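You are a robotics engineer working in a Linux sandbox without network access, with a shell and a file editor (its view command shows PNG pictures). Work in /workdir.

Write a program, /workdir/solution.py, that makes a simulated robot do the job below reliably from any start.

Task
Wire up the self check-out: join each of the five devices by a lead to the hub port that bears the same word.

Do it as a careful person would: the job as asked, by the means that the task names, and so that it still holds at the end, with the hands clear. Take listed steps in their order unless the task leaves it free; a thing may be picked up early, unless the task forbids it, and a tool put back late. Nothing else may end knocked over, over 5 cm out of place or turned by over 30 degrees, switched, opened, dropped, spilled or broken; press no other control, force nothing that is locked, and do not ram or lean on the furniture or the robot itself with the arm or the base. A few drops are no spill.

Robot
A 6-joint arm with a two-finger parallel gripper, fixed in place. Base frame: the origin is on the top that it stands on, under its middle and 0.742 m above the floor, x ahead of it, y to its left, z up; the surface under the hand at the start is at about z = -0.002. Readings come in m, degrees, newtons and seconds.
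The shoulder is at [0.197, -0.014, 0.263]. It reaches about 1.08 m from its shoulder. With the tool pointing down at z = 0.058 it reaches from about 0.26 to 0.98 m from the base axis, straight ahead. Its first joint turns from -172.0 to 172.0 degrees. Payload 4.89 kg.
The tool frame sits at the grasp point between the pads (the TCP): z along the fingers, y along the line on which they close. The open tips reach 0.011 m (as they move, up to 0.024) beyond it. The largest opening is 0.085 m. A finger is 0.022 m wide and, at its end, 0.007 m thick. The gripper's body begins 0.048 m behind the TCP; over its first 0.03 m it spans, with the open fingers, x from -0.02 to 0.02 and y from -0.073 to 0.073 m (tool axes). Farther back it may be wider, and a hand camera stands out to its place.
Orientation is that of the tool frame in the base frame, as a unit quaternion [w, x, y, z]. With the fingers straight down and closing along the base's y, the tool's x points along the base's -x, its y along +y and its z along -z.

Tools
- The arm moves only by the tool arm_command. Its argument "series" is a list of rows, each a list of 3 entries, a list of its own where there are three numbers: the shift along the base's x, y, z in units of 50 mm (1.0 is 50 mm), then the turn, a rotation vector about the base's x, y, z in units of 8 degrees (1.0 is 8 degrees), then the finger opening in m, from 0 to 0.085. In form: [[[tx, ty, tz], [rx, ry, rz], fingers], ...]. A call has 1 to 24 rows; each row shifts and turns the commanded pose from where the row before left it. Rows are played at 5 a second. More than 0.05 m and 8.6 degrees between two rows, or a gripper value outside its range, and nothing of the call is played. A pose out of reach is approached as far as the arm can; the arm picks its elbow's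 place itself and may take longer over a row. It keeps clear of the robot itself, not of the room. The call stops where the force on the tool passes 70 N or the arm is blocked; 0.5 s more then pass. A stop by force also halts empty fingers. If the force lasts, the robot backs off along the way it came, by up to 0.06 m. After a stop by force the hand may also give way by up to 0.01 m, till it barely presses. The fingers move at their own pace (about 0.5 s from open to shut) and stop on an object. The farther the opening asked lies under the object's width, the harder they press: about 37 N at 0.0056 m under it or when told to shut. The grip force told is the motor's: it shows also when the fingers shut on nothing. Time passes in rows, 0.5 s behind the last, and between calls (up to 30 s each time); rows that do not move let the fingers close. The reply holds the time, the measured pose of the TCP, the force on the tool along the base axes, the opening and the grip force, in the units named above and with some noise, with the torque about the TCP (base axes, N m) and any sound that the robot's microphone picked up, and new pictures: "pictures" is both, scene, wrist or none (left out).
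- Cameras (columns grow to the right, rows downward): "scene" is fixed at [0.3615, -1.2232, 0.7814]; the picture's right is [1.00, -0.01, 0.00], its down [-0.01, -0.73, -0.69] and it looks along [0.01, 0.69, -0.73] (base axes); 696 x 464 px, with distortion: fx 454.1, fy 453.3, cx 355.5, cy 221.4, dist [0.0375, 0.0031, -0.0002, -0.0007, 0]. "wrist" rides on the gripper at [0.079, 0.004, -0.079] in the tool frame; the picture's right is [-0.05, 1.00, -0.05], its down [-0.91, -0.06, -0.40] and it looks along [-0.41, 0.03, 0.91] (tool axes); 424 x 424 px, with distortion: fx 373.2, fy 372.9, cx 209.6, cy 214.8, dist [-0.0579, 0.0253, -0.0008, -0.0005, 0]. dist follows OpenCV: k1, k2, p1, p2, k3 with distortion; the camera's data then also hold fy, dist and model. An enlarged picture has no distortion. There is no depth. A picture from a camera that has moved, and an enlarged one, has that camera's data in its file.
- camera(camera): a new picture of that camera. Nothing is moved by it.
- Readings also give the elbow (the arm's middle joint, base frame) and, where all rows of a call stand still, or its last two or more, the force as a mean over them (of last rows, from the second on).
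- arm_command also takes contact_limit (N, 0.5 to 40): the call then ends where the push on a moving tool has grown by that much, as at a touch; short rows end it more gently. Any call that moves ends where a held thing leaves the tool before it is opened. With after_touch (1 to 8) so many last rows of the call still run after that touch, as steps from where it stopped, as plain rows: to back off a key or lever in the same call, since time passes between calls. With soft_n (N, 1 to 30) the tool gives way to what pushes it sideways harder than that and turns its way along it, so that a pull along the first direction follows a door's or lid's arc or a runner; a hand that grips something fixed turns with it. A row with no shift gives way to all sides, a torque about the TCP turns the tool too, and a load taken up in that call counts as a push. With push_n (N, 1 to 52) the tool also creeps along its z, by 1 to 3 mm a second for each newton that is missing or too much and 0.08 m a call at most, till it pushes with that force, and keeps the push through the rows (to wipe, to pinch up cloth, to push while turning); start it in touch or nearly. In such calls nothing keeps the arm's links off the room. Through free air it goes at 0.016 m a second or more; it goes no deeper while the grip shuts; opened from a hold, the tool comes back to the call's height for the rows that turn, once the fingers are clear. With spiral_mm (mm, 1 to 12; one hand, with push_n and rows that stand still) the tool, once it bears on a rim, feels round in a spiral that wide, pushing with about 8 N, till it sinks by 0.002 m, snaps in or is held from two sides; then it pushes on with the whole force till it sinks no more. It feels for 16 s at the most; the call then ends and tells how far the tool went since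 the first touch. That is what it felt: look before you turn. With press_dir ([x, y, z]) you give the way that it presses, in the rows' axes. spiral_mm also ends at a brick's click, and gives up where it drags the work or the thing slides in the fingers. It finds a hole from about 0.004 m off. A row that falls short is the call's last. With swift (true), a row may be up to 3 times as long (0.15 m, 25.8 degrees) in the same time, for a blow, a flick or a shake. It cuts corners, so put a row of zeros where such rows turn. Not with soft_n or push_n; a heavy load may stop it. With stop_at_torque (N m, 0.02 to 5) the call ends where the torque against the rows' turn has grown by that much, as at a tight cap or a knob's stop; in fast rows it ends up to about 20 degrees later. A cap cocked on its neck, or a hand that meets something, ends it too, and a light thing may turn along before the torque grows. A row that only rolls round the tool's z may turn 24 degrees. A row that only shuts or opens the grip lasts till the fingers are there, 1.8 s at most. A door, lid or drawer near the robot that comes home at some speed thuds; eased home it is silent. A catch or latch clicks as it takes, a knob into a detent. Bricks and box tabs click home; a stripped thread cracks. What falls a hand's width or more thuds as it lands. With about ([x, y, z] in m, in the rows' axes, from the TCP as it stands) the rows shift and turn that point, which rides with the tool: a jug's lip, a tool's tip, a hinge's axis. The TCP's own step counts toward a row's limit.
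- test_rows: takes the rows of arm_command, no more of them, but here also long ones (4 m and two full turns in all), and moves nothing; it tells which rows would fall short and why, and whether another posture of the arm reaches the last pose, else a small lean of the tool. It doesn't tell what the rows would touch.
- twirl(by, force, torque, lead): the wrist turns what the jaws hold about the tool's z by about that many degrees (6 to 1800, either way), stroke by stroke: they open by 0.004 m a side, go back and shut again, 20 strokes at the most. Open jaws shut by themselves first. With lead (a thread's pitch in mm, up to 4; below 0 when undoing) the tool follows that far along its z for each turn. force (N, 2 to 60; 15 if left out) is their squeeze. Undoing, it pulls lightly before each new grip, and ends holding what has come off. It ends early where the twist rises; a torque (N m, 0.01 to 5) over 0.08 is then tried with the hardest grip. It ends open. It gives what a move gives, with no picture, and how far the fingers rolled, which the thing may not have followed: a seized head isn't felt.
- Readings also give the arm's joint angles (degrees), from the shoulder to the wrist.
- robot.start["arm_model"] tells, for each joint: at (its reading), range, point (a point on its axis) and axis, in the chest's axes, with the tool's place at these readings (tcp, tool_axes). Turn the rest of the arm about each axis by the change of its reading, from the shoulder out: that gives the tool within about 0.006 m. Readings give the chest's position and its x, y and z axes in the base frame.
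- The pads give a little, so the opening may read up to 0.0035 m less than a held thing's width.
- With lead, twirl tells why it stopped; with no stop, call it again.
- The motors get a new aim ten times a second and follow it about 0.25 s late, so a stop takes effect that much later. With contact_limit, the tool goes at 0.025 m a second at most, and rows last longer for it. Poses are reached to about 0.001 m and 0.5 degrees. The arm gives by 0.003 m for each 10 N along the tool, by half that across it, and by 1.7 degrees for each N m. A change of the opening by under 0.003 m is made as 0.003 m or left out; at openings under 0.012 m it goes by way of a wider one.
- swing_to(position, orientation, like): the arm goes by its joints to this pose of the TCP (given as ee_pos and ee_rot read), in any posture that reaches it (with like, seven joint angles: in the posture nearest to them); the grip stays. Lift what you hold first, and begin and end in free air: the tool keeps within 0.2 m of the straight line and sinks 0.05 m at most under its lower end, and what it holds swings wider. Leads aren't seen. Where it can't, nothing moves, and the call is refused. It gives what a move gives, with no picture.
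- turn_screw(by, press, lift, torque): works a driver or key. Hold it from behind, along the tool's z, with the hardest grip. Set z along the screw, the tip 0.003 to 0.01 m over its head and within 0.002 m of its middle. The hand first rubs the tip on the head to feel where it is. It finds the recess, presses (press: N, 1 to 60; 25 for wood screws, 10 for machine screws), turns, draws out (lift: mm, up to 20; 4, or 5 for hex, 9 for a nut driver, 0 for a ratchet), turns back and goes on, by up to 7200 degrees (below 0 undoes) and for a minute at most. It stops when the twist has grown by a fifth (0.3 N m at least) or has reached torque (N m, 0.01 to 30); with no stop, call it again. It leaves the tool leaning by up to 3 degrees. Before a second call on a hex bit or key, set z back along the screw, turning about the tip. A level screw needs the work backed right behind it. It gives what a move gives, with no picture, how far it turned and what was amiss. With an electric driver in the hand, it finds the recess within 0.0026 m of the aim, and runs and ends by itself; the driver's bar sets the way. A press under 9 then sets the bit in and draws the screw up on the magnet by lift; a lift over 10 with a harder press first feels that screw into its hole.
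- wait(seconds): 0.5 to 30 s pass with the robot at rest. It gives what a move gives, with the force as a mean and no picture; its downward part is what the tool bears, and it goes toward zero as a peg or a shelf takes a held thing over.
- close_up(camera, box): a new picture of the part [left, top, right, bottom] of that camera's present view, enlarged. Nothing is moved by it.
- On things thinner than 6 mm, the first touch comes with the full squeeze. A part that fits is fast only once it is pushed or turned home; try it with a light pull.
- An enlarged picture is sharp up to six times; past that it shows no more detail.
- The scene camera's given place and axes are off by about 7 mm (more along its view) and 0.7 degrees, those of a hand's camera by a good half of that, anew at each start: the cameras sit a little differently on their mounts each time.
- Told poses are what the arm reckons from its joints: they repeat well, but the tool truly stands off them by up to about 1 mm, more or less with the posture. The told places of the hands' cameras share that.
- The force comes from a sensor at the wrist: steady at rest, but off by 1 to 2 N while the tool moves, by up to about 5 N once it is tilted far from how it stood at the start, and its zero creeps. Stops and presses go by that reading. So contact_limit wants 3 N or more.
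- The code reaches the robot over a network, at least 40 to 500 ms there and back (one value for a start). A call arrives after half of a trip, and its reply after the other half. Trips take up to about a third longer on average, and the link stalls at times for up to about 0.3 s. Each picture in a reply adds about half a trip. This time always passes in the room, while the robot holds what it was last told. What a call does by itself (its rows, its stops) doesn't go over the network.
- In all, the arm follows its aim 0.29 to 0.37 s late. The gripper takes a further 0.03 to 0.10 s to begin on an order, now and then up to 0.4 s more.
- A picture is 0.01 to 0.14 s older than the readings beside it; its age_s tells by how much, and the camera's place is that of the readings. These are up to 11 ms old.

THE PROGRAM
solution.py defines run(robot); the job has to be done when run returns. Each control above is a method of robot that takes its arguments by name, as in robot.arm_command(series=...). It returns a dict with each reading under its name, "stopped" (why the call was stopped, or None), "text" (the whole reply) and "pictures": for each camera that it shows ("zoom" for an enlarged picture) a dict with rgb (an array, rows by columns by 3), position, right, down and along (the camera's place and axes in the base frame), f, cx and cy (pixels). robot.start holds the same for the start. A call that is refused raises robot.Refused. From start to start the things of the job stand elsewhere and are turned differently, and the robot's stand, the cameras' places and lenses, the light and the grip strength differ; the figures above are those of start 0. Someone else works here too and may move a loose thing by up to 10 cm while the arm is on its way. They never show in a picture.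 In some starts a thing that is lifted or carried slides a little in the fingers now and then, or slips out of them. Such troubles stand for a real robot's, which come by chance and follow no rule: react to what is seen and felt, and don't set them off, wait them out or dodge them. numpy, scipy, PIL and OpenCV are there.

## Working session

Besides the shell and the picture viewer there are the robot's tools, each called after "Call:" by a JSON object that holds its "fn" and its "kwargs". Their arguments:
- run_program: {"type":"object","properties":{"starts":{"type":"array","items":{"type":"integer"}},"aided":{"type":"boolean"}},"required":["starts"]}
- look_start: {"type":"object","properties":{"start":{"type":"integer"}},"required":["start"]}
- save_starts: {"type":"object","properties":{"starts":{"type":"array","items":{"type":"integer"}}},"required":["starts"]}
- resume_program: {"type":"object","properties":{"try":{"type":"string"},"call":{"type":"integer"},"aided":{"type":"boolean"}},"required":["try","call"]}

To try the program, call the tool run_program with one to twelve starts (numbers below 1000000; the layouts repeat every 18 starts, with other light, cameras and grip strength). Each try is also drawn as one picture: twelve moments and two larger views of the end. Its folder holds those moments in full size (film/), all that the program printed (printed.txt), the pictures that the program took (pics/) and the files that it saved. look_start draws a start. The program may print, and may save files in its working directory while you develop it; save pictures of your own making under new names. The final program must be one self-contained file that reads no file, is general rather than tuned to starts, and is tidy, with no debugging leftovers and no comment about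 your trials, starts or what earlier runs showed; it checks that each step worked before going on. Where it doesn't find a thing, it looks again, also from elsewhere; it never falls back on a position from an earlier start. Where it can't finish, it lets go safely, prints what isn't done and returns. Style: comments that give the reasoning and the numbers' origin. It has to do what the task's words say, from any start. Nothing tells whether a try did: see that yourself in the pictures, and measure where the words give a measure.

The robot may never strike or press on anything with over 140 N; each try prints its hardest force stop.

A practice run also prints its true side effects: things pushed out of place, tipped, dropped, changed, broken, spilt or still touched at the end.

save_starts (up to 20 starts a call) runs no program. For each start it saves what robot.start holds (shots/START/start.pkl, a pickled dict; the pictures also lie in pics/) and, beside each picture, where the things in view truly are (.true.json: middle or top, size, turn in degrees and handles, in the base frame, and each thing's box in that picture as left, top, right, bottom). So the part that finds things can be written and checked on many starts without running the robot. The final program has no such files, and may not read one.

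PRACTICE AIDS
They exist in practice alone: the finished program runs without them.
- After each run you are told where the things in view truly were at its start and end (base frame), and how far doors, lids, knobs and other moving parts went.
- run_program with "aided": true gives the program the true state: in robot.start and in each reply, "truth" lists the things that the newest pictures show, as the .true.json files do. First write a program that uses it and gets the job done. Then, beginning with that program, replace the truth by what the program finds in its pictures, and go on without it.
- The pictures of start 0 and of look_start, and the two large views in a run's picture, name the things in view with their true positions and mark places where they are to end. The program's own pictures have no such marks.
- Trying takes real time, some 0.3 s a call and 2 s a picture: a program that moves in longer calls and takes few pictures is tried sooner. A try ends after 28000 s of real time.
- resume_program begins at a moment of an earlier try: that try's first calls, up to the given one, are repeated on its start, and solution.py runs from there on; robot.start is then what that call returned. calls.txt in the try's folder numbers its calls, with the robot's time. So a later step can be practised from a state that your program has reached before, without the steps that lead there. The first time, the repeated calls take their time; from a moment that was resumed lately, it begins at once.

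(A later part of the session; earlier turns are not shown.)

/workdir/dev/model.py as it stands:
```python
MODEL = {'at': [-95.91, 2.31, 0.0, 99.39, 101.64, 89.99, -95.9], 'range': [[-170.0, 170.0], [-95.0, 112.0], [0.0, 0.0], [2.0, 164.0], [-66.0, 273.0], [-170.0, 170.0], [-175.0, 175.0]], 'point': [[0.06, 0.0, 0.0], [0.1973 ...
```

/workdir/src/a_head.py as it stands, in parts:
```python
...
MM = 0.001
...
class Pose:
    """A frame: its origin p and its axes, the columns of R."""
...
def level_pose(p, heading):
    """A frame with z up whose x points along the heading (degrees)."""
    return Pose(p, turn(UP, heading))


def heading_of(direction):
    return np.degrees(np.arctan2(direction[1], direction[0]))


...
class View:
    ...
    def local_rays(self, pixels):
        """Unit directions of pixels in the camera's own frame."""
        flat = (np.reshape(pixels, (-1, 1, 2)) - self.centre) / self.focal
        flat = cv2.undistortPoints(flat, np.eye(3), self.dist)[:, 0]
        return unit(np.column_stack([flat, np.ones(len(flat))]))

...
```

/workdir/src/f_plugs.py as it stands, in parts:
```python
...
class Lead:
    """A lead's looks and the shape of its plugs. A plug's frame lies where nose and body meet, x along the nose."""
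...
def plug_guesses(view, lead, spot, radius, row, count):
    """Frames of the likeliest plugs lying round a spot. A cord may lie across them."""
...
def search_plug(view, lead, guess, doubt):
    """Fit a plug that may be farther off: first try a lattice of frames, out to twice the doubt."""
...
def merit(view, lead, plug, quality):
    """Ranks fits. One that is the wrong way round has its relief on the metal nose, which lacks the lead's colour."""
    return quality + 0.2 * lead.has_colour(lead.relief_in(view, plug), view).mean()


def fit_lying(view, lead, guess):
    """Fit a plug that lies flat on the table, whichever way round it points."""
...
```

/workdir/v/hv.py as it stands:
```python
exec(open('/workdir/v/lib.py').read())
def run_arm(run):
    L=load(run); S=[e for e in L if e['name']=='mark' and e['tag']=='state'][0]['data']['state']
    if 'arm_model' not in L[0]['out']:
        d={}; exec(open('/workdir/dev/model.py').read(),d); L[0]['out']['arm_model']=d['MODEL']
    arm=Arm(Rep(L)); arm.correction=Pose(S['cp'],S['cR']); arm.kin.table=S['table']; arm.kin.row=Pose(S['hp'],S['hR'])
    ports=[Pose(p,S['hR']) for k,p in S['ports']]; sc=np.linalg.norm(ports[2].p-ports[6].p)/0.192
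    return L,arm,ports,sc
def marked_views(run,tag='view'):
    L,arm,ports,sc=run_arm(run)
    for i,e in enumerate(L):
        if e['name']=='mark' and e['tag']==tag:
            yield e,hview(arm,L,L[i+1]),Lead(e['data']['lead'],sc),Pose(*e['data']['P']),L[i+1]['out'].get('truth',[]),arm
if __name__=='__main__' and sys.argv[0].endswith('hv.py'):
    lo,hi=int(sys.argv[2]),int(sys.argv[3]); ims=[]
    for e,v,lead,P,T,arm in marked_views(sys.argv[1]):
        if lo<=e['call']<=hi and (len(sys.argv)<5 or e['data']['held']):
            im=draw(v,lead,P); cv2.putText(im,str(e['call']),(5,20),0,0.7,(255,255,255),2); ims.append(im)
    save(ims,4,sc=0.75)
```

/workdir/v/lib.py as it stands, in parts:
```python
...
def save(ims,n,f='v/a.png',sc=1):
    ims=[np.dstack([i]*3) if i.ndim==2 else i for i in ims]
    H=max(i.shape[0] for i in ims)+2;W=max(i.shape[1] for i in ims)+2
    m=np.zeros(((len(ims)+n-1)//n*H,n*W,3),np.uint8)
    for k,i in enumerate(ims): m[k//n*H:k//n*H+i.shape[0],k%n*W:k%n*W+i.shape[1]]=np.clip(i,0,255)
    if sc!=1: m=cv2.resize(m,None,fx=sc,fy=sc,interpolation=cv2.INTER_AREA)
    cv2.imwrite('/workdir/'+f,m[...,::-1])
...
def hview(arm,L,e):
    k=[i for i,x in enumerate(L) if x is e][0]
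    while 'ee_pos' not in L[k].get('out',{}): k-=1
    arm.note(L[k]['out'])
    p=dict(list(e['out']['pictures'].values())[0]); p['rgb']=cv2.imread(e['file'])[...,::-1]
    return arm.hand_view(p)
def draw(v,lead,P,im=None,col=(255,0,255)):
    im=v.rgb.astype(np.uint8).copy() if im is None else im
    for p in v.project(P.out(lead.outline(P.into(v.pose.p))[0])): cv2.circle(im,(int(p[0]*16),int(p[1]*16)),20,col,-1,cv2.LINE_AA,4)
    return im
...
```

View /workdir/v/a.png

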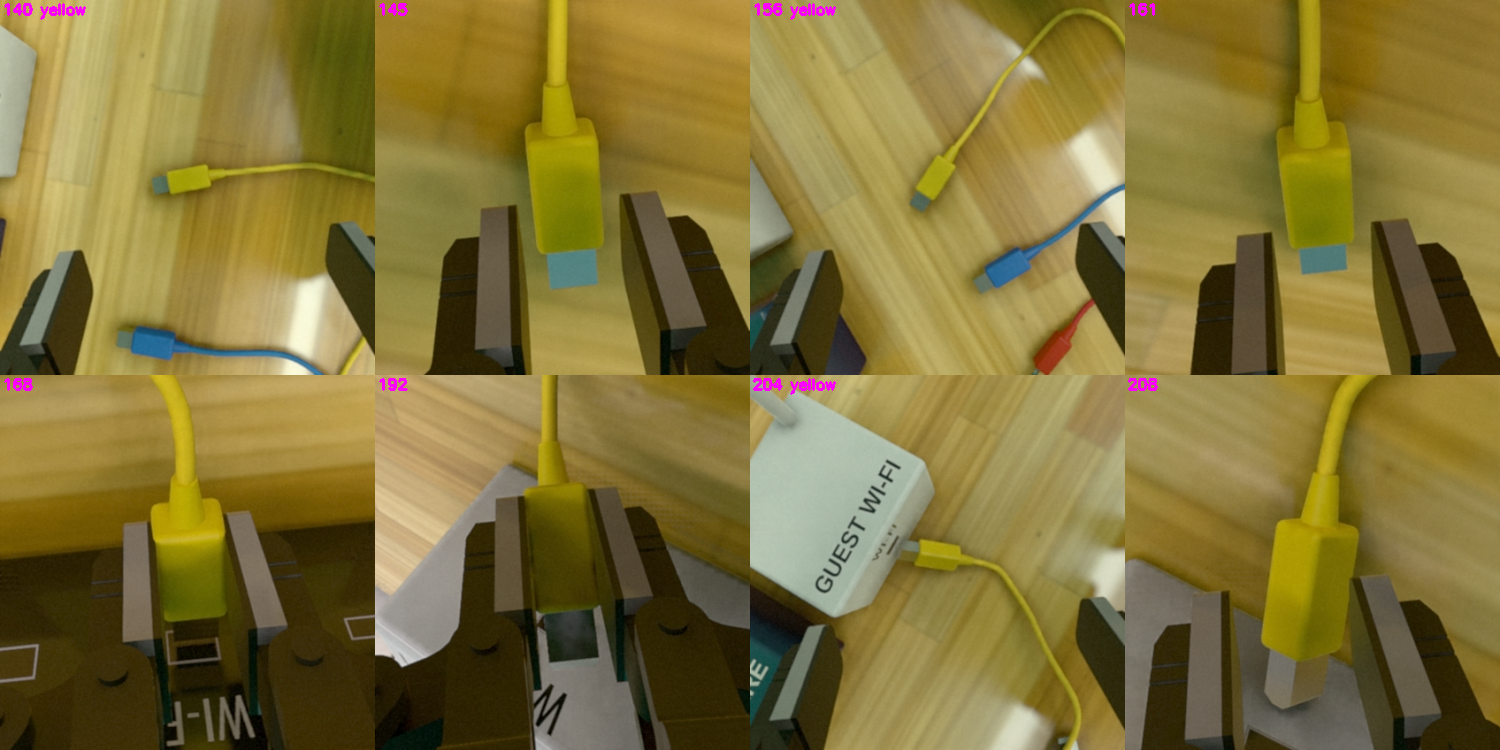

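View /workdir/runs/028_start111/film/04_219s.png

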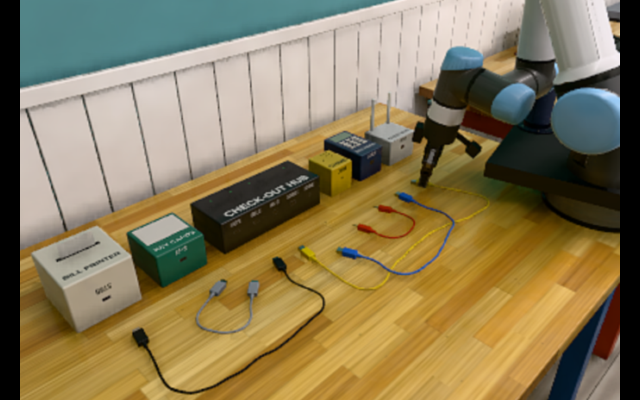

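```bash
cd /workdir && cat src/f_plugs.py
```

```text
# ---------------------------------------------------------------- finding the plugs

# Lengths of the metal nose, the body and the strain relief, then the body's width and height, in mm.
PLUG_SIZES = {"usb": (9.0, 28.7, 10.3, 17.4, 10.3),
              "network": (13.0, 28.7, 10.3, 15.4, 12.3),
              "jack": (14.0, 28.7, 10.3, 11.4, 11.4)}
PLUG_ROUNDING = 1.85 * MM
RELIEF_RADII = (3.9 * MM, 2.65 * MM)

# For each colour of lead, the short ones first: its plugs' kind, and the ranges of hue (degrees), saturation
# and brightness (as a part of the table's) that it takes on in any light.
LEADS = {"grey": ("usb", (-60, 300), (0, 0.38), (0.4, 2.2)),
         "red": ("jack", (-18, 23), (0.5, 1), (0.35, 2)),
         "blue": ("network", (188, 232), (0.42, 1), (0.35, 2)),
         "black": ("usb", (-60, 300), (0, 1), (0, 0.4)),
         "yellow": ("network", (36, 72), (0.4, 1), (0.55, 3))}
WOOD = ((15, 75), (0.25, 1), (0.15, 1))


def in_ranges(rgb, ranges, bright):
    hue, saturation, value = np.moveaxis(cv2.cvtColor(rgb, cv2.COLOR_RGB2HSV), -1, 0)
    values = ((hue + 60) % 360 - 60, saturation, value / bright)
    return np.all([(low <= v) & (v <= high) for v, (low, high) in zip(values, ranges)], 0)


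@functools.lru_cache(maxsize=2)
def table_brightness(view):
    """The camera's own exposure brings a table to about 150; that and the wood in the picture are trusted alike."""
    wood = view.rgb[in_ranges(view.rgb, WOOD, 255) & (view.fingers == 0)].max(-1)
    return np.sqrt(150 * np.percentile(np.append(wood, 150), 70))


class Lead:
    """A lead's looks and the shape of its plugs. A plug's frame lies where nose and body meet, x along the nose."""

    def __init__(self, name, scale):
        self.name = name
        self.kind, *self.colour = LEADS[name]
        self.nose, self.body, self.relief, self.width, self.height = np.array(PLUG_SIZES[self.kind]) * MM * scale
        self.middle = np.array([-self.body / 2, 0, 0])
        self.half = np.array([self.body, self.width, self.height]) / 2
        self.radii = np.array(RELIEF_RADII) * scale

    def has_colour(self, rgb, view):
        return in_ranges(rgb, self.colour, table_brightness(view))

    def apart(self, plug, others):
        """How far a plug's middle is from the nearest of some others'."""
        middle = plug.out(self.middle)
        return min((np.linalg.norm(other.out(self.middle) - middle) for other in others if other), default=1)

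    def relief_in(self, view, plug):
        """The colours that a picture has on the strain relief of a plug with this frame."""
        along = -self.body - np.linspace(0.3, 1, 7) * self.relief
        return view.sample(grid(plug, along, np.linspace(-1.8, 1.8, 7) * MM))

    def shows_at(self, plug, view):
        """Has a good part of the top of a plug with this frame the lead's colour?

        A sheen can turn a whole black top grey, but not the round relief. So that has half a say in the brightness.
        """
        spans = np.outer(self.half[:2], np.linspace(-0.7, 0.7, 7))
        top = view.sample(grid(plug @ Pose(self.middle + self.half * UP), *spans))
        dimming = np.percentile(self.relief_in(view, plug).max(-1), 25) / (np.median(top.max(-1)) + 1)
        return self.has_colour(top * float(1 + min(dimming, 1)) / 2, view).mean() > 0.3

    def outline(self, eye):
        """The plug's outline as seen from a point of its own frame: points, directions along it, outward normals."""
        core, stretches = self.half - PLUG_ROUNDING, []
        for axis, sides in itertools.product(range(3), itertools.product((-1, 1), repeat=2)):
            corner = np.insert(sides, axis, 0)
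            if np.sum(corner * (eye - self.middle) > core) == 1:        # just one of the edge's faces shows
                along = np.eye(3)[axis]
                normal = unit(np.cross(along, self.middle + corner * core - eye))
                normal *= np.sign(normal @ corner)
                count = round(core[axis] / (1.3 * MM))
                stretches += [(self.middle + (corner + k * along) * core + PLUG_ROUNDING * normal, along, normal)
                              for k in (2 * np.arange(count) + 1) / count - 1]
        on_body = len(stretches)
        along = np.array([1.0, 0, 0])
        for side, k in itertools.product((-1, 1), (0.13, 0.37, 0.61, 0.85)):
            normal = side * unit(np.cross(along, eye))
            stretches.append((np.interp(k, (0, 1), self.radii) * normal - (self.body + k * self.relief) * along,
                              along, normal))
        points, along, normals = np.swapaxes(stretches, 0, 1)

        # Where the body and the relief overlap in the picture, no edge shows.
        sight = points[:, None] + unit(points - eye)[:, None] * np.arange(-25, 25, 1.5)[:, None] * MM
        over_body = box_distance(sight, self.middle - self.half, self.middle + self.half).min(1) < 0.5 * MM
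        from_axis = box_distance(sight, (-self.body - 2 * self.relief, 0, 0), (-self.body, 0, 0))
        over_relief = from_axis.min(1) < self.radii[0]
        shown = ~np.concatenate([over_relief[:on_body], over_body[on_body:]])
        return points[shown], along[shown], normals[shown]


def shades(rgb):
    """Colours on a scale where light and shade count for less than hue."""
    colour = np.log(rgb + 25)
    return colour - 0.4 * colour.mean(-1, keepdims=True)


def against_grain(rgb, table):
    """The colours of a map of the table, on a scale where the wood's own differences count about 1 in any direction.

    Wood varies in brightness and hardly in hue, so this brings out even a yellow plug on yellow wood.
    """
    colour = shades(rgb)
    steps = np.concatenate([(colour - np.roll(colour, 8, axis))[table] for axis in (0, 1)])
    sizes = np.linalg.norm(steps, axis=1)
    steps = steps[sizes <= np.percentile(sizes, 60)]        # the larger ones are the edges of things
    variances, axes = np.linalg.eigh(steps.T @ steps / len(steps))
    return colour @ (axes / np.sqrt(variances + 0.03 * variances.max() + 1e-6))


def plug_guesses(view, lead, spot, radius, row, count):
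    """Frames of the likeliest plugs lying round a spot. A cord may lie across them."""
    span = np.arange(-radius - 0.04, radius + 0.04, MM)
    plane = grid(Pose([spot[0], spot[1], row.p[2] + lead.height / 2]), span, span)
    rgb = cv2.GaussianBlur(view.sample(plane), (0, 0), 0.8)
    table = ndimage.minimum_filter(view.sees(plane), 15) & (row.into(plane)[..., 0] < 0)
    # A sheen can make a plug half as bright again.
    coloured = (lead.has_colour(rgb, view) | lead.has_colour(0.65 * rgb, view)) + np.float32(0.001)
    at = np.argwhere((table & (cv2.blur(coloured, (11, 11)) > 0.25))[40:-40:2, 40:-40:2]) * 2 + 40
    if not len(at):
        return []
    colour = against_grain(rgb, table).reshape(-1, 3)
    wood, saturation = in_ranges(rgb, WOOD, 255).ravel(), cv2.cvtColor(rgb, cv2.COLOR_RGB2HSV)[..., 1].ravel()

    def unlike(cells, other):
        difference = colour[cells] - other
        return np.log1p(np.sqrt(np.einsum("...i,...i", difference, difference)))

    # Probes in mm from the body's middle, each on the left and on the right.
    half, on_nose = lead.width / MM / 2, 0 if lead.kind == "jack" else 3
    groups = ([(x, half - 3) for x in (-10, 0, 10)], [(-27, 0)], [(20, on_nose)],
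              [(x, half + 4.5) for x in (-9, 0, 9)] + [(-21, 7)], [(20, 5 + 2 * on_nose), (lead.nose / MM + 18, 2)])
    headings, scores = np.arange(0, 360, 10), []
    for heading in headings:
        steps = (np.round(np.multiply([[(1, 1)], [(1, -1)]], group) @ turn(UP, heading)[:2, :2].T) for group in groups)
        body, cord, nose, by_body, by_nose = ((step.astype(int) @ (len(span), 1))[..., None] + at @ (len(span), 1)
                                              for step in steps)
        weights = coloured.flat[body]
        sides = (colour[body] * weights[..., None]).sum(1) / weights.sum(1)[..., None]      # one may be in the shade
        # The cues, weighted by how well each tells plugs from other patches in pictures of the table.
        cues = ((5, weights), (1, coloured.flat[cord]), (3, wood[by_body]), (1.5, wood[by_nose]),
                (-2, saturation[nose]), (3.5, np.minimum(*(unlike(by_body, side) for side in sides))),
                (-1, np.minimum(*(unlike(body, side) for side in sides)) * weights / weights.mean((0, 1))),
                (1, unlike(by_nose, colour[nose].mean((0, 1)))))
        scores.append(sum(weight * cue.mean((0, 1)) for weight, cue in cues))
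    best, which, guesses = np.max(scores, 0), np.argmax(scores, 0), []
    while len(guesses) < count and best.max() > 0:
        k = best.argmax()
        guesses.append(level_pose(plane[tuple(at[k])], headings[which[k]]) @ Pose(-lead.middle))
        best[np.linalg.norm(at - at[k], axis=1) < 14] = 0
    return guesses


def edge_profiles(view, lead, plug, within):
    """How much like the plug's edge the picture is at offsets from each bit of the outline, and how the bits move.

    That edge is a sharp step, from a colour that is common just inside the outline to one common outside it.
    """
    points, along, normals = lead.outline(plug.into(view.pose.p))
    seen = view.sees(plug.out(points)[None])[0]
    points, along, normals = points[seen], along[seen], normals[seen]
    pixel = np.linalg.norm(plug.p - view.pose.p) / view.focal[0]
    reach = int(2 * within / pixel) + 5
    offsets = np.arange(-reach, reach + 1) * pixel / 2
    strength = np.zeros((0, len(offsets) - 6))
    if seen.any():
        across = points[:, None] + np.append(offsets, np.array([-3, -1.5, 1.5, 4]) * MM)[:, None] * normals[:, None]
        colour = shades(np.mean([view.sample(plug.out(across + k * MM * along[:, None]))
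                                 for k in np.linspace(-1, 1, 5)], 0))
        colour, inner, outer = np.split(colour, (-4, -2), 1)
        like_inner, like_outer = (((spatial.distance.cdist(colour.reshape(-1, 3), common.reshape(-1, 3), "sqeuclidean")
                                    + 0.05 ** 2) ** -2).sum(1).reshape(colour.shape[:2]) for common in (inner, outer))
        inward = like_inner / (like_inner + like_outer)
        step = np.linalg.norm(colour[:, 5:-1] - colour[:, 1:-5], axis=-1)
        sharp = step / (ndimage.maximum_filter1d(step, 7, axis=1) + 0.05)       # grain and noise make steps of 0.05
        strength = sharp * np.sqrt(np.maximum(inward[:, :-6] - inward[:, 6:], 0))
    return offsets[3:-3], strength, np.hstack([normals, np.cross(points - lead.middle, normals)]), points


def moved_plug(lead, plug, change):
    """The plug shifted along, and turned (radians) about, its own axes through its middle."""
    return plug @ Pose(lead.middle + change[:3], from_rotvec(change[3:])) @ Pose(-lead.middle)


def rating(lead, points, strengths):
    """How well an outline shows, 0 to 1. Relief, back, sides and front count alike, the worst of them most."""
    part = np.digitize(points[:, 0], (-lead.body - 0.5 * MM, -lead.body + PLUG_ROUNDING, -PLUG_ROUNDING))
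    fits = [strengths[part == k].mean(0) for k in np.unique(part)]
    return (np.mean(fits, 0) + np.min(fits, 0)) / 2 if len(fits) >= 2 else np.zeros(strengths.shape[1:])


def fit_quality(view, lead, plug):
    _, strength, _, points = edge_profiles(view, lead, plug, 0.4 * MM)
    return rating(lead, points, strength.max(1))


def fit_plug(views, lead, guess, doubt, within=3 * MM):
    """Draw the plug's outline onto the edges in some pictures. Gives its frame and how well it fits.

    The doubt tells how far off the guess may be: mm along and degrees about the plug's own axes.
    """
    doubt = np.array(doubt) * np.repeat([MM, np.radians(1)], 3)
    change, plug = np.zeros(6), guess
    for blur in np.geomspace(within / 2, 0.25 * MM, 7):
        normal, pull = np.eye(6), -change
        for view in views:
            offsets, strength, moves, _ = edge_profiles(view, lead, plug, 3 * blur)
            weights = strength ** 4 * np.exp(-0.5 * (offsets / blur) ** 2) + 1e-9
            trust = weights.max(1, initial=0) / blur ** 2
            moves = moves * doubt
            normal += moves.T * trust @ moves
            pull += moves.T * trust @ (weights @ offsets / weights.sum(1))
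        change = change + np.linalg.solve(normal, pull)
        plug = moved_plug(lead, guess, change * doubt)
    return plug, np.mean([fit_quality(view, lead, plug) for view in views])


def search_plug(view, lead, guess, doubt):
    """Fit a plug that may be farther off: first try a lattice of frames, out to twice the doubt."""
    changes = np.array(list(itertools.product(*[np.linspace(-2 * d, 2 * d, 17) if d >= 1 else [0] for d in doubt])))
    changes *= np.repeat([MM, np.radians(1)], 3)
    offsets, strength, moves, points = edge_profiles(view, lead, guess, 9 * MM)
    mesh = 0.5 * MM / (offsets[1] - offsets[0])         # edges are made as broad as the lattice's mesh
    strength = ndimage.gaussian_filter1d(ndimage.maximum_filter1d(strength, 2 * int(mesh) + 1), mesh / 2)
    strengths = [np.interp(changes @ move, offsets, profile, 0, 0) for move, profile in zip(moves, strength)]
    best = rating(lead, points, np.reshape(strengths, (-1, len(changes)))).argmax()
    return fit_plug([view], lead, moved_plug(lead, guess, changes[best]), doubt, 2 * MM)


def merit(view, lead, plug, quality):
    """Ranks fits. One that is the wrong way round has its relief on the metal nose, which lacks the lead's colour."""
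    return quality + 0.2 * lead.has_colour(lead.relief_in(view, plug), view).mean()


def fit_lying(view, lead, guess):
    """Fit a plug that lies flat on the table, whichever way round it points."""
    doubt = (4, 2, 0, 0, 0, 8)
    first = search_plug(view, lead, guess, doubt)
    # A nose that mirrors the plug's own colour draws the outline forward, so one try starts from farther back.
    others = [Pose([-5 * MM, 0, 0])] + [level_pose([x - lead.body, 0, 0], 180) for x in (0, 6 * MM)]
    fits = [first] + [search_plug(view, lead, first[0] @ other, doubt) for other in others]
    return max(fits, key=lambda fit: merit(view, lead, *fit))


def cord_behind(view, lead, plug):
    """Frames a centimetre apart along the cord of a lying plug, as far as it shows. Their x points to the plug."""
    def plainness(frame):
        strip = grid(frame, np.arange(-18, -2) * MM, np.array([-6, -1, 0, 1, 6]) * MM)
        rgb = view.sample(strip)
        contrast = np.linalg.norm(shades(rgb[:, 1:4, None]) - shades(rgb[:, None, ::4]), axis=-1).min((1, 2))
        return np.mean(contrast * (lead.has_colour(rgb, view) & view.sees(strip))[:, 2])
    frames = [plug @ Pose([-lead.body - lead.relief, 0, lead.radii[1] - lead.height / 2])]
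    least = plainness(frames[0]) / 3
    while len(frames) < 30:
        onward = (frames[-1] @ level_pose([0, y * MM, 0], bend) for y in (-1, 0, 1) for bend in range(-36, 37, 6))
        best = max(onward, key=plainness)
        if plainness(best) <= least:
            break
        frames.append(best @ Pose([-0.01, 0, 0]))
    return frames
```

```bash
cd /workdir && ls v | tr '\n' ' '; echo; cat v/wl.py; cat v/ed.py; cat dev/state.py
```

```text
D.pkl H.pkl a.png b.png c1.py c2.py c3.py cal_004_start6.pkl cal_004_start9.pkl cal_005_start0.pkl cal_005_start10.pkl cal_005_start13.pkl cal_005_start15.pkl cal_005_start2.pkl cal_005_start6.pkl cal_005_start7.pkl cal_005_start9.pkl cg.py cl.py col.npy dl.py ds.py ed.py ev.py ev2.py ev3.py fake.py ff.py g.py g1.py g2.py h1.py h2.py hb.py hubs.pkl hv.py jb.py lib.py lk.py mk.py mkh.py mont.py pc.py ro.py rows.pkl s1.py s10.py s11.py s12.py s13.py s14.py s2.py s3.py s4.py s5.py s6.py s7.py s8.py s9.py sc0.png sc1.png sc2.png sm.py sn.py t1.py t2.py t3.py t4.py t5.py t6.py t7.py t8.py t9.py t_cal.py t_hub.py tr.py tr2.py tri.py why.py wl.py 
# wide looks only
exec(open('/workdir/v/hv.py').read())
L,arm,ports,sc=run_arm(sys.argv[1]); row=arm.kin.row; lo,hi=int(sys.argv[2]),int(sys.argv[3]); ims=[]
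for e in L:
    if 'pic' in e and e['name']=='camera' and lo<=e['call']<=hi and 'wrist' in e['out']['pictures']:
        v=hview(arm,L,e); r=v.pose.R[:,2]; y=row.into(v.pose.p+r*(row.p[2]-v.pose.p[2])/r[2])[1]
        pl=grid(row,np.arange(0.04,-0.3,-MM),np.arange(y+0.2,y-0.2,-MM)[:400]); im=(v.sample(pl)*v.shows(pl)[...,None]).astype(np.uint8)
        cv2.putText(im,'%d y=%.0f'%(e['call'],y*1000),(5,20),0,0.7,(255,255,255),2); ims.append(im)
save(ims,4,sc=0.8)
def sub(f,a,b):
    s=open(f).read(); assert s.count(a)==1,(f,a,s.count(a)); open(f,'w').write(s.replace(a,b))
def cut(f,a,b,new):
    s=open(f).read(); i=s.index(a); j=s.index(b,i) if b else len(s); open(f,'w').write(s[:i]+new+s[j:])
A,B,C,Dd,E,F,G,H,M=['/workdir/src/'+n+'.py' for n in 'a_head b_arm c_hub d_cal e_ports f_plugs g_grasp h_handle i_main'.split()]
import sys,pickle
L=pickle.load(open(f'/workdir/runs/{sys.argv[1]}/log.pkl','rb'))
S=[e for e in L if e['name']=='mark' and e['tag']=='state']
if len(sys.argv)>2: S=[e for e in S if e['call']<=int(sys.argv[2])]
print('state at call',S[-1]['call'],file=sys.stderr)
print('STATE =',S[-1]['data']['state'])
```

```bash
cd /workdir && cat v/hv.py; cat v/ev3.py; cat v/ds.py | head -50
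```

```text
exec(open('/workdir/v/lib.py').read())
def run_arm(run):
    L=load(run); S=[e for e in L if e['name']=='mark' and e['tag']=='state'][0]['data']['state']
    if 'arm_model' not in L[0]['out']:
        d={}; exec(open('/workdir/dev/model.py').read(),d); L[0]['out']['arm_model']=d['MODEL']
    arm=Arm(Rep(L)); arm.correction=Pose(S['cp'],S['cR']); arm.kin.table=S['table']; arm.kin.row=Pose(S['hp'],S['hR'])
    ports=[Pose(p,S['hR']) for k,p in S['ports']]; sc=np.linalg.norm(ports[2].p-ports[6].p)/0.192
    return L,arm,ports,sc
def marked_views(run,tag='view'):
    L,arm,ports,sc=run_arm(run)
    for i,e in enumerate(L):
        if e['name']=='mark' and e['tag']==tag:
            yield e,hview(arm,L,L[i+1]),Lead(e['data']['lead'],sc),Pose(*e['data']['P']),L[i+1]['out'].get('truth',[]),arm
if __name__=='__main__' and sys.argv[0].endswith('hv.py'):
    lo,hi=int(sys.argv[2]),int(sys.argv[3]); ims=[]
    for e,v,lead,P,T,arm in marked_views(sys.argv[1]):
        if lo<=e['call']<=hi and (len(sys.argv)<5 or e['data']['held']):
            im=draw(v,lead,P); cv2.putText(im,str(e['call']),(5,20),0,0.7,(255,255,255),2); ims.append(im)
    save(ims,4,sc=0.75)
exec(open('/workdir/v/ev.py').read().split("if __name__")[0])
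ims=[];R=[]
for i,d in list(enumerate(D))[int(sys.argv[2])::2]:
    if d['kind']=='camera': continue
    v0=dview(d); row=Pose(*d['row']); spot=v0.pose.p+v0.pose.R[:,2]*(row.p[2]+0.006-v0.pose.p[2])/v0.pose.R[2,2]
    r=v0.local_rays([[212,212]])[0]@v0.pose.R.T; spot=v0.pose.p+r*(row.p[2]+0.006-v0.pose.p[2])/r[2]
    for k,name in enumerate(LEADS):
        lead=Lead(name,d['sc'])
        al=[level_pose([*t['centre'][:2],row.p[2]+lead.height/2],t['yaw']+90)@Pose([(lead.body+lead.relief-lead.nose)/2,0,0]) for t in d['T'] if t['name']==name+' plug' and t['centre'][2]-row.p[2]<0.03]
        P=[p for p in al if np.linalg.norm(p.out(lead.middle)-spot)<0.02]
        seated=[np.array(t['centre']) for t in d['T'] if t['name']==name+' plug' and t['centre'][2]-row.p[2]>=0.03]
        for o,v in enumerate([v0]+[overcord(v0,lead,p,np.random.default_rng(i)) for p in P[:i%4<2]]):
            fits=[fit_lying(v,lead,g) for g in plug_guesses(v,lead,spot,0.016,row,2)]
            fits=[f for f in fits if lead.shows_at(f[0],v)]
            if not fits:
                if P: R.append((k,i,o,0,1,0,1)); ims.append((0,crop(v,P[0],lead,dn(d)+' none')))
                continue
            f,q=max(fits,key=lambda f:f[1]); sight=unit(f.out(lead.middle)-v.pose.p)
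            if any(np.linalg.norm(np.cross(s-v.pose.p,sight))<0.015 for s in seated) and not P: continue
            good=any(lead.apart(f,[p])<0.006 and f.R[:,0]@p.R[:,0]>0.98 for p in al); whole=v.shows(f.out([[0,0,0],[-lead.body-lead.relief,0,0]])).all()
            R.append((k,i,o,q,len(P),good,whole))
            if (q>0.47 and not good) or (P and q<0.55):
                w=copy.copy(v); w.rgb=draw(v,lead,f); ims.append((o,crop(w,f,lead,dn(d)+name[:3]+' %.2f'%q)))
np.save('/tmp/C_'+sys.argv[2],R); pickle.dump(ims,open('/tmp/I_'+sys.argv[2],'wb'))
# dataset of wide looks with truth
exec(open('/workdir/v/hv.py').read())
def looks(pattern,kind='camera'):
    for d in sorted(glob.glob('/workdir/runs/'+pattern)):
        run=os.path.basename(d)
        try: L,arm,ports,sc=run_arm(run)
        except Exception as ex: continue
        m=None
        for e in L:
            if e['name']=='mark': m=e
            if 'pic' in e and e['tag']=='look' and e['name']==kind and 'truth' in e['out']:
                v=hview(arm,L,e); S=m['data']['state']; out=[]
                for k,n in enumerate(LEADS):
                    if all(s[1] for s in S['ends'][2*k:2*k+2]): continue
                    lead=Lead(n,sc)
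                    T=[(tpl(arm,t,lead),t) for t in e['out']['truth'] if t['name']==n+' plug' and t['centre'][2]-arm.kin.table<0.02]
                    out.append((lead,T))
                yield run,e['call'],v,arm,m['data'],out,ports
```

```bash
cd /workdir && cat v/ev.py | head -40; cat v/lib.py; cat > v/t10.py <<'EOF'
exec(open('/workdir/v/hv.py').read())
L,arm,ports,sc=run_arm('028_start111'); row=arm.kin.row; lead=Lead('yellow',sc); ims=[]
for e in L:
    if e['name']=='close_up' and e['call'] in (200,201,202,205):
        v=hview(arm,L,e); r=v.local_rays([[212,212]])[0]@v.pose.R.T; spot=v.pose.p+r*(row.p[2]+0.006-v.pose.p[2])/r[2]
        print(e['call'],[(t['name'],t['yaw'],t['tilt'],t['centre']) for t in e['out']['truth'] if 'yellow' in t['name']])
        for g in plug_guesses(v,lead,spot,0.016,row,2):
            doubt=(4,2,0,0,0,8); first=search_plug(v,lead,g,doubt)
            others=[Pose([-5*MM,0,0])]+[level_pose([x-lead.body,0,0],180) for x in (0,6*MM)]
            for f in [first]+[search_plug(v,lead,first[0]@o,doubt) for o in others]:
                print('  h %.0f q %.2f m %.2f'%(heading_of(row.R.T@f[0].R[:,0]),f[1],merit(v,lead,*f)))
            ims.append(draw(v,lead,fit_lying(v,lead,g)[0]))
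save(ims,4,sc=0.8)
EOF
export OMP_NUM_THREADS=1; python3 v/t10.py
```

```text
# recall of plug_guesses; usage: ev.py [variant.py] [names]
exec(open('/workdir/v/dl.py').read())
if len(sys.argv)>1 and sys.argv[1]!='-': exec(open(sys.argv[1]).read())
def overcord(v,lead,p,rng):
    v=copy.copy(v); im=cv2.resize(v.rgb,None,fx=2,fy=2)
    c=p.out([rng.uniform(-0.035,0),rng.uniform(-0.008,0.008),0.01]); a=rng.uniform(0,np.pi); k=rng.uniform(-12,12)
    s=np.linspace(-0.07,0.07,30); d=np.array([np.cos(a),np.sin(a),0]); n=np.cross(UP,d)
    pts=v.project(c+s[:,None]*d+(k*s*s/2)[:,None]*n)*2+0.5
    cols=[c for nm,c in zip(LEADS,[(120,128,125),(170,35,15),(30,80,170),(22,24,22),(190,170,30)]) if nm!=lead.name]
    cv2.polylines(im,[pts.round().astype(np.int32)],False,cols[rng.integers(4)],int(round(2*0.0055*v.focal[0]/np.linalg.norm(c-v.pose.p))))
    m=np.abs(im-cv2.resize(v.rgb,None,fx=2,fy=2)).max(-1)>0; m=cv2.resize(m.astype(np.float32),None,fx=.5,fy=.5,interpolation=cv2.INTER_AREA)>0
    v.rgb=np.where(m[...,None],cv2.resize(im,None,fx=.5,fy=.5,interpolation=cv2.INTER_AREA),v.rgb); return v
def cases(names,per=3,kind='camera'):
    rng=np.random.default_rng(0); cnt={}
    for i in rng.permutation(len(D)):
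        d=D[i]
        if d['kind']!=kind or d['p']['along'][2]>-0.85: continue
        v=None
        for n in names:
            key=(d['run'][9:],n)
            if cnt.get(key,0)>=(per*4 if key in(('32','yellow'),('29','yellow'),('27','black'),('21','black')) else per): continue
            v=v or dview(d); lead=Lead(n,d['sc']); row=Pose(*d['row'])
            spot=v.pose.p+v.pose.R[:,2]*(row.p[2]-v.pose.p[2])/v.pose.R[2,2]; rad=0.6*np.linalg.norm(spot-v.pose.p)
            if rad>0.25: continue
            al=dplugs(d,v,lead); P=[p for p in al if np.abs(p.out(lead.middle)-spot)[:2].max()<rad-0.005]
            if P: cnt[key]=cnt.get(key,0)+1; yield d,v,lead,row,spot,rad,P[0],al,np.random.default_rng(i)
if __name__=='__main__' and sys.argv[0].endswith('ev.py'):
    ims=[];t0=time.time()
    for name in (sys.argv[2].split(',') if len(sys.argv)>2 else LEADS):
      ranks=[[],[]]
      for d,v0,lead,row,spot,rad,p,al,rng in cases([name],3 if name=='yellow' else 2):
        for o,v in enumerate((v0,overcord(v0,lead,p,rng))):
            G=[g for g in plug_guesses(v,lead,spot,rad,row,10) if lead.apart(g,[q for q in al if q is not p])>0.01]
            ok=[k for k,g in enumerate(G) if lead.apart(g,[p])<0.008 and abs(g.into(p.out(lead.middle))[1])<0.0045 and abs(g.R[:,0]@p.R[:,0])>0.95]
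            ranks[o].append(min(ok[0],8) if ok else 9)
            if ranks[o][-1]>4: ims.append((o,crop(v,p,lead,dn(d)+' %d'%ranks[o][-1])))
      print(name,*[np.bincount(r,minlength=10) for r in ranks],round(time.time()-t0))
    if ims: save([i for o,i in sorted(ims,key=lambda x:x[0])][:32],8)
import pickle,glob,os,sys,time
for _f in sorted(glob.glob('/workdir/src/*.py')): exec(compile(open(_f).read(),_f,'exec'))
def load(run,rgb=True):
    d='/workdir/runs/'+run
    L=pickle.load(open(d+'/log.pkl','rb'))
    fs=sorted(glob.glob(d+'/pics/*.png'),key=lambda f:(int(os.path.basename(f).split('_')[0]),f))
    n=sum('pic' in e for e in L); off=len(fs)-n
    k=0
    for e in L:
        if 'pic' in e: e['file']=fs[off+k]; k+=1
    return L
def view(e,corr=None):
    p=dict(list(e['out']['pictures'].values())[0]); p['rgb']=cv2.imread(e['file'])[...,::-1]
    return View(p,corr or Pose())
def save(ims,n,f='v/a.png',sc=1):
    ims=[np.dstack([i]*3) if i.ndim==2 else i for i in ims]
    H=max(i.shape[0] for i in ims)+2;W=max(i.shape[1] for i in ims)+2
    m=np.zeros(((len(ims)+n-1)//n*H,n*W,3),np.uint8)
    for k,i in enumerate(ims): m[k//n*H:k//n*H+i.shape[0],k%n*W:k%n*W+i.shape[1]]=np.clip(i,0,255)
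    if sc!=1: m=cv2.resize(m,None,fx=sc,fy=sc,interpolation=cv2.INTER_AREA)
    cv2.imwrite('/workdir/'+f,m[...,::-1])
np.set_printoptions(suppress=True,linewidth=200,precision=3)
def survey_run(i): return os.path.basename(sorted(glob.glob(f'/workdir/runs/009_start{i}')+glob.glob(f'/workdir/runs/010_start{i}'))[0])
def state_of(L): return [e for e in L if e['name']=='mark' and e['tag']=='state'][-1]
class Rep:
    def __init__(s,L): s.start=L[0]['out']; s.L=L
    def camera(s,camera):
        e=[e for e in s.L if 'pic' in e and 'wrist' in e['out']['pictures']][0]; p=dict(e['out']['pictures']['wrist']); p['rgb']=cv2.imread(e['file']); return {'pictures':{'wrist':p}}
KIND={'grey':'usb','black':'usb','blue':'network','yellow':'network','red':'jack'}
DIM={'usb':np.array((9,17,10.5,48))*MM,'network':np.array((12.5,15.5,12.5,52))*MM,'jack':np.array((13.5,11.5,11.5,53))*MM}
def world(i):
    L=load(survey_run(i)); S=state_of(L)['data']['state']; arm=Arm(Rep(L))
    arm.correction=Pose(S['cp'],S['cR']); arm.kin.table=S['table']; arm.kin.row=Pose(S['hp'],S['hR'])
    ports=[(k,Pose(p,S['hR'])) for k,p in S['ports']]
    sc=np.linalg.norm(ports[2][1].p-ports[6][1].p)/0.192
    PP=[Port(k,p.p) for k,p in ports]; arm.kin.housings=housings([(PP[a],PP[b]) for a,b in ((2,1),(3,0),(4,9),(5,8),(6,7))],arm.kin.row)
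    T={}
    for x in L:
        for t in x.get('out',{}).get('truth',[]):
            if 'plug' in t['name']: T[(t['name'],)+tuple(np.round(t['centre'],3))]=t
    U=[]
    for t in T.values():
        if not any(u['name']==t['name'] and np.linalg.norm(np.subtract(u['centre'],t['centre']))<0.005 for u in U): U.append(t)
    return L,arm,ports,sc,U
def tplug(arm,t,sc):
    d=DIM[KIND[t['name'].split()[0]]]*sc
    return level_pose([*t['centre'][:2],arm.kin.table+d[2]/2],t['yaw']+90)@Pose([d[3]/2-d[0],0,0])
def hview(arm,L,e):
    k=[i for i,x in enumerate(L) if x is e][0]
    while 'ee_pos' not in L[k].get('out',{}): k-=1
    arm.note(L[k]['out'])
    p=dict(list(e['out']['pictures'].values())[0]); p['rgb']=cv2.imread(e['file'])[...,::-1]
    return arm.hand_view(p)
def draw(v,lead,P,im=None,col=(255,0,255)):
    im=v.rgb.astype(np.uint8).copy() if im is None else im
    for p in v.project(P.out(lead.outline(P.into(v.pose.p))[0])): cv2.circle(im,(int(p[0]*16),int(p[1]*16)),20,col,-1,cv2.LINE_AA,4)
    return im
def tpl(arm,t,lead): return level_pose([*t['centre'][:2],arm.kin.table+lead.height/2],t['yaw']+90)@Pose([(lead.body+lead.relief-lead.nose)/2,0,0])
def diff(A,B): D=A.inverse()@B; return np.r_[D.p*1000,np.degrees(to_rotvec(D.R))]Traceback (most recent call last):
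  File "/workdir/v/t10.py", line 6, in <module>
    print(e['call'],[(t['name'],t['yaw'],t['tilt'],t['centre']) for t in e['out']['truth'] if 'yellow' in t['name']])
                                ~^^^^^^^
KeyError: 'yaw'
```

```bash
cd /workdir && sed -i "s/if 'yellow' in t\['name'\]/if 'yellow plug'==t['name']/" v/t10.py; export OMP_NUM_THREADS=1; python3 v/t10.py; cat v/dl.py; cat v/mk.py
```

```text
200 [('yellow plug', 166.0, 90, [0.495, -0.443, -0.002]), ('yellow plug', 162.0, 110, [0.04, -0.425, 0.006])]
  h -132 q 0.13 m 0.23
  h -125 q 0.14 m 0.19
  h 66 q 0.19 m 0.19
  h 66 q 0.23 m 0.23
  h -132 q 0.12 m 0.17
  h -128 q 0.10 m 0.16
  h 44 q 0.17 m 0.17
  h 41 q 0.14 m 0.14
201 [('yellow plug', 166.0, 90, [0.495, -0.443, -0.002]), ('yellow plug', 162.0, 110, [0.04, -0.425, 0.006])]
  h 105 q 0.20 m 0.24
  h 99 q 0.27 m 0.47
  h -93 q 0.21 m 0.32
  h -87 q 0.34 m 0.47
  h 110 q 0.26 m 0.27
  h 107 q 0.30 m 0.30
  h -81 q 0.30 m 0.39
  h -86 q 0.32 m 0.49
202 [('yellow plug', 166.0, 90, [0.495, -0.443, -0.002]), ('yellow plug', 162.0, 110, [0.04, -0.425, 0.006])]
  h 19 q 0.53 m 0.73
  h 15 q 0.44 m 0.64
  h -157 q 0.34 m 0.54
  h -171 q 0.44 m 0.44
  h -127 q 0.19 m 0.35
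  h -134 q 0.10 m 0.17
  h 50 q 0.18 m 0.38
  h 45 q 0.21 m 0.41
205 [('yellow plug', 166.0, 90, [0.495, -0.443, -0.002]), ('yellow plug', 162.0, 110, [0.04, -0.425, 0.006])]
  h 24 q 0.50 m 0.70
  h 24 q 0.49 m 0.69
  h -151 q 0.37 m 0.57
  h -150 q 0.36 m 0.56
  h 30 q 0.24 m 0.44
  h 32 q 0.22 m 0.42
  h -134 q 0.27 m 0.47
  h -153 q 0.34 m 0.54
exec(open('/workdir/v/lib.py').read())
D=pickle.load(open('/workdir/v/D.pkl','rb'))
def dview(d):
    p=dict(d['p']); p['rgb']=cv2.imread(d['file'])[...,::-1]; v=View(p,Pose(*d['corr']))
    v.fingers=np.unpackbits(d['fingers']).reshape(v.rgb.shape[:2])*255; return v
def dplugs(d,v,lead):
    row=Pose(*d['row']); out=[]
    for t in d['T']:
        if t['name']==lead.name+' plug' and t['centre'][2]-row.p[2]<0.02:
            p=level_pose([*t['centre'][:2],row.p[2]+lead.height/2],t['yaw']+90)@Pose([(lead.body+lead.relief-lead.nose)/2,0,0])
            if v.sees(p.out([[[0.008,0,0],[-0.04,0,0],[-0.014,0.012,0],[-0.014,-0.012,0]]])).all(): out.append(p)
    return out
def crop(v,p,lead,txt,s=160):
    u=v.project(p.out(lead.middle)); w=int(0.075*v.focal[0]/np.linalg.norm(p.p-v.pose.p))
    im=cv2.resize(cv2.getRectSubPix(v.rgb.astype(np.uint8),(w,w),tuple(u)),(s,s))
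    cv2.putText(im,txt,(2,12),0,0.42,(0,0,0),3); cv2.putText(im,txt,(2,12),0,0.42,(255,255,255),1); return im
def dn(d): return d['run'][1:3]+'_'+d['run'][9:]+' %d'%d['call']
def scat(u,w,C,t,S=400):
    im=np.full((S,S,3),255,np.uint8); lo=np.array([np.min(u),np.min(w)]); hi=np.array([np.max(u),np.max(w)])
    f=lambda a,b:(int(35+(S-45)*(a-lo[0])/(hi[0]-lo[0])),int(S-20-(S-40)*(b-lo[1])/(hi[1]-lo[1])))
    for ax in (0,1):
        r=hi[ax]-lo[ax]; st=min([s*10.**e for e in range(-3,4) for s in (1,2,5) if r/(s*10.**e)<9])
        for g in np.arange(np.ceil(lo[ax]/st)*st,hi[ax],st):
            a,b=(f(g,lo[1]),f(g,hi[1])) if ax==0 else (f(lo[0],g),f(hi[0],g)); cv2.line(im,a,b,(220,220,220))
            cv2.putText(im,'%g'%round(g,4),(a[0]-8,S-5) if ax==0 else (0,a[1]+4),0,0.38,(0,0,0))
    for a,b,c in zip(u,w,C): cv2.circle(im,f(a,b),1,tuple(int(x) for x in c),-1)
    cv2.putText(im,t,(40,14),0,0.5,(0,0,0)); return im
COL=np.array([(0,180,0),(255,0,0),(0,0,255),(0,0,0),(255,160,0)])
# cache all look pictures (wide and close) with truth
exec(open('/workdir/v/ds.py').read())
D=[]
def pk(P): return (P.p,P.R)
for d in sorted(glob.glob('/workdir/runs/0*')):
    run=os.path.basename(d)
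    if int(run[:3])<9: continue
    try: L,arm,ports,sc=run_arm(run)
    except Exception as ex: print(run,ex); continue
    m=None
    for e in L:
        if e['name']=='mark': m=e
        if 'pic' in e and 'truth' in e['out'] and 'scene' not in e['out']['pictures'] and e['tag'] not in('view','gap'):
            v=hview(arm,L,e)
            if v.pose.R[2,2]>-0.7 or arm.width<0.08: continue
            T=[t for t in e['out']['truth'] if t['name'].endswith(' plug')]
            look=e['tag']=='look' and 'state' in m['data']
            lying=[t for t in T if t['centre'][2]-arm.kin.table<0.02 and v.shows(t['centre'],30)]
            if not look and not (lying and e['name']=='camera'): continue
            p=dict(list(e['out']['pictures'].values())[0])
            D.append(dict(run=run,call=e['call'],kind=e['name'],file=e['file'],p=p,corr=pk(arm.correction),row=pk(arm.kin.row),sc=sc,T=T,fingers=np.packbits(v.fingers>0),look=look,
               seated=[s[1] for s in m['data']['state']['ends']] if look else [False]*10,ports=[pk(p) for p in ports]))
pickle.dump(D,open('/workdir/v/D.pkl','wb')); print(len(D),sum(d['kind']=='camera' for d in D))
```

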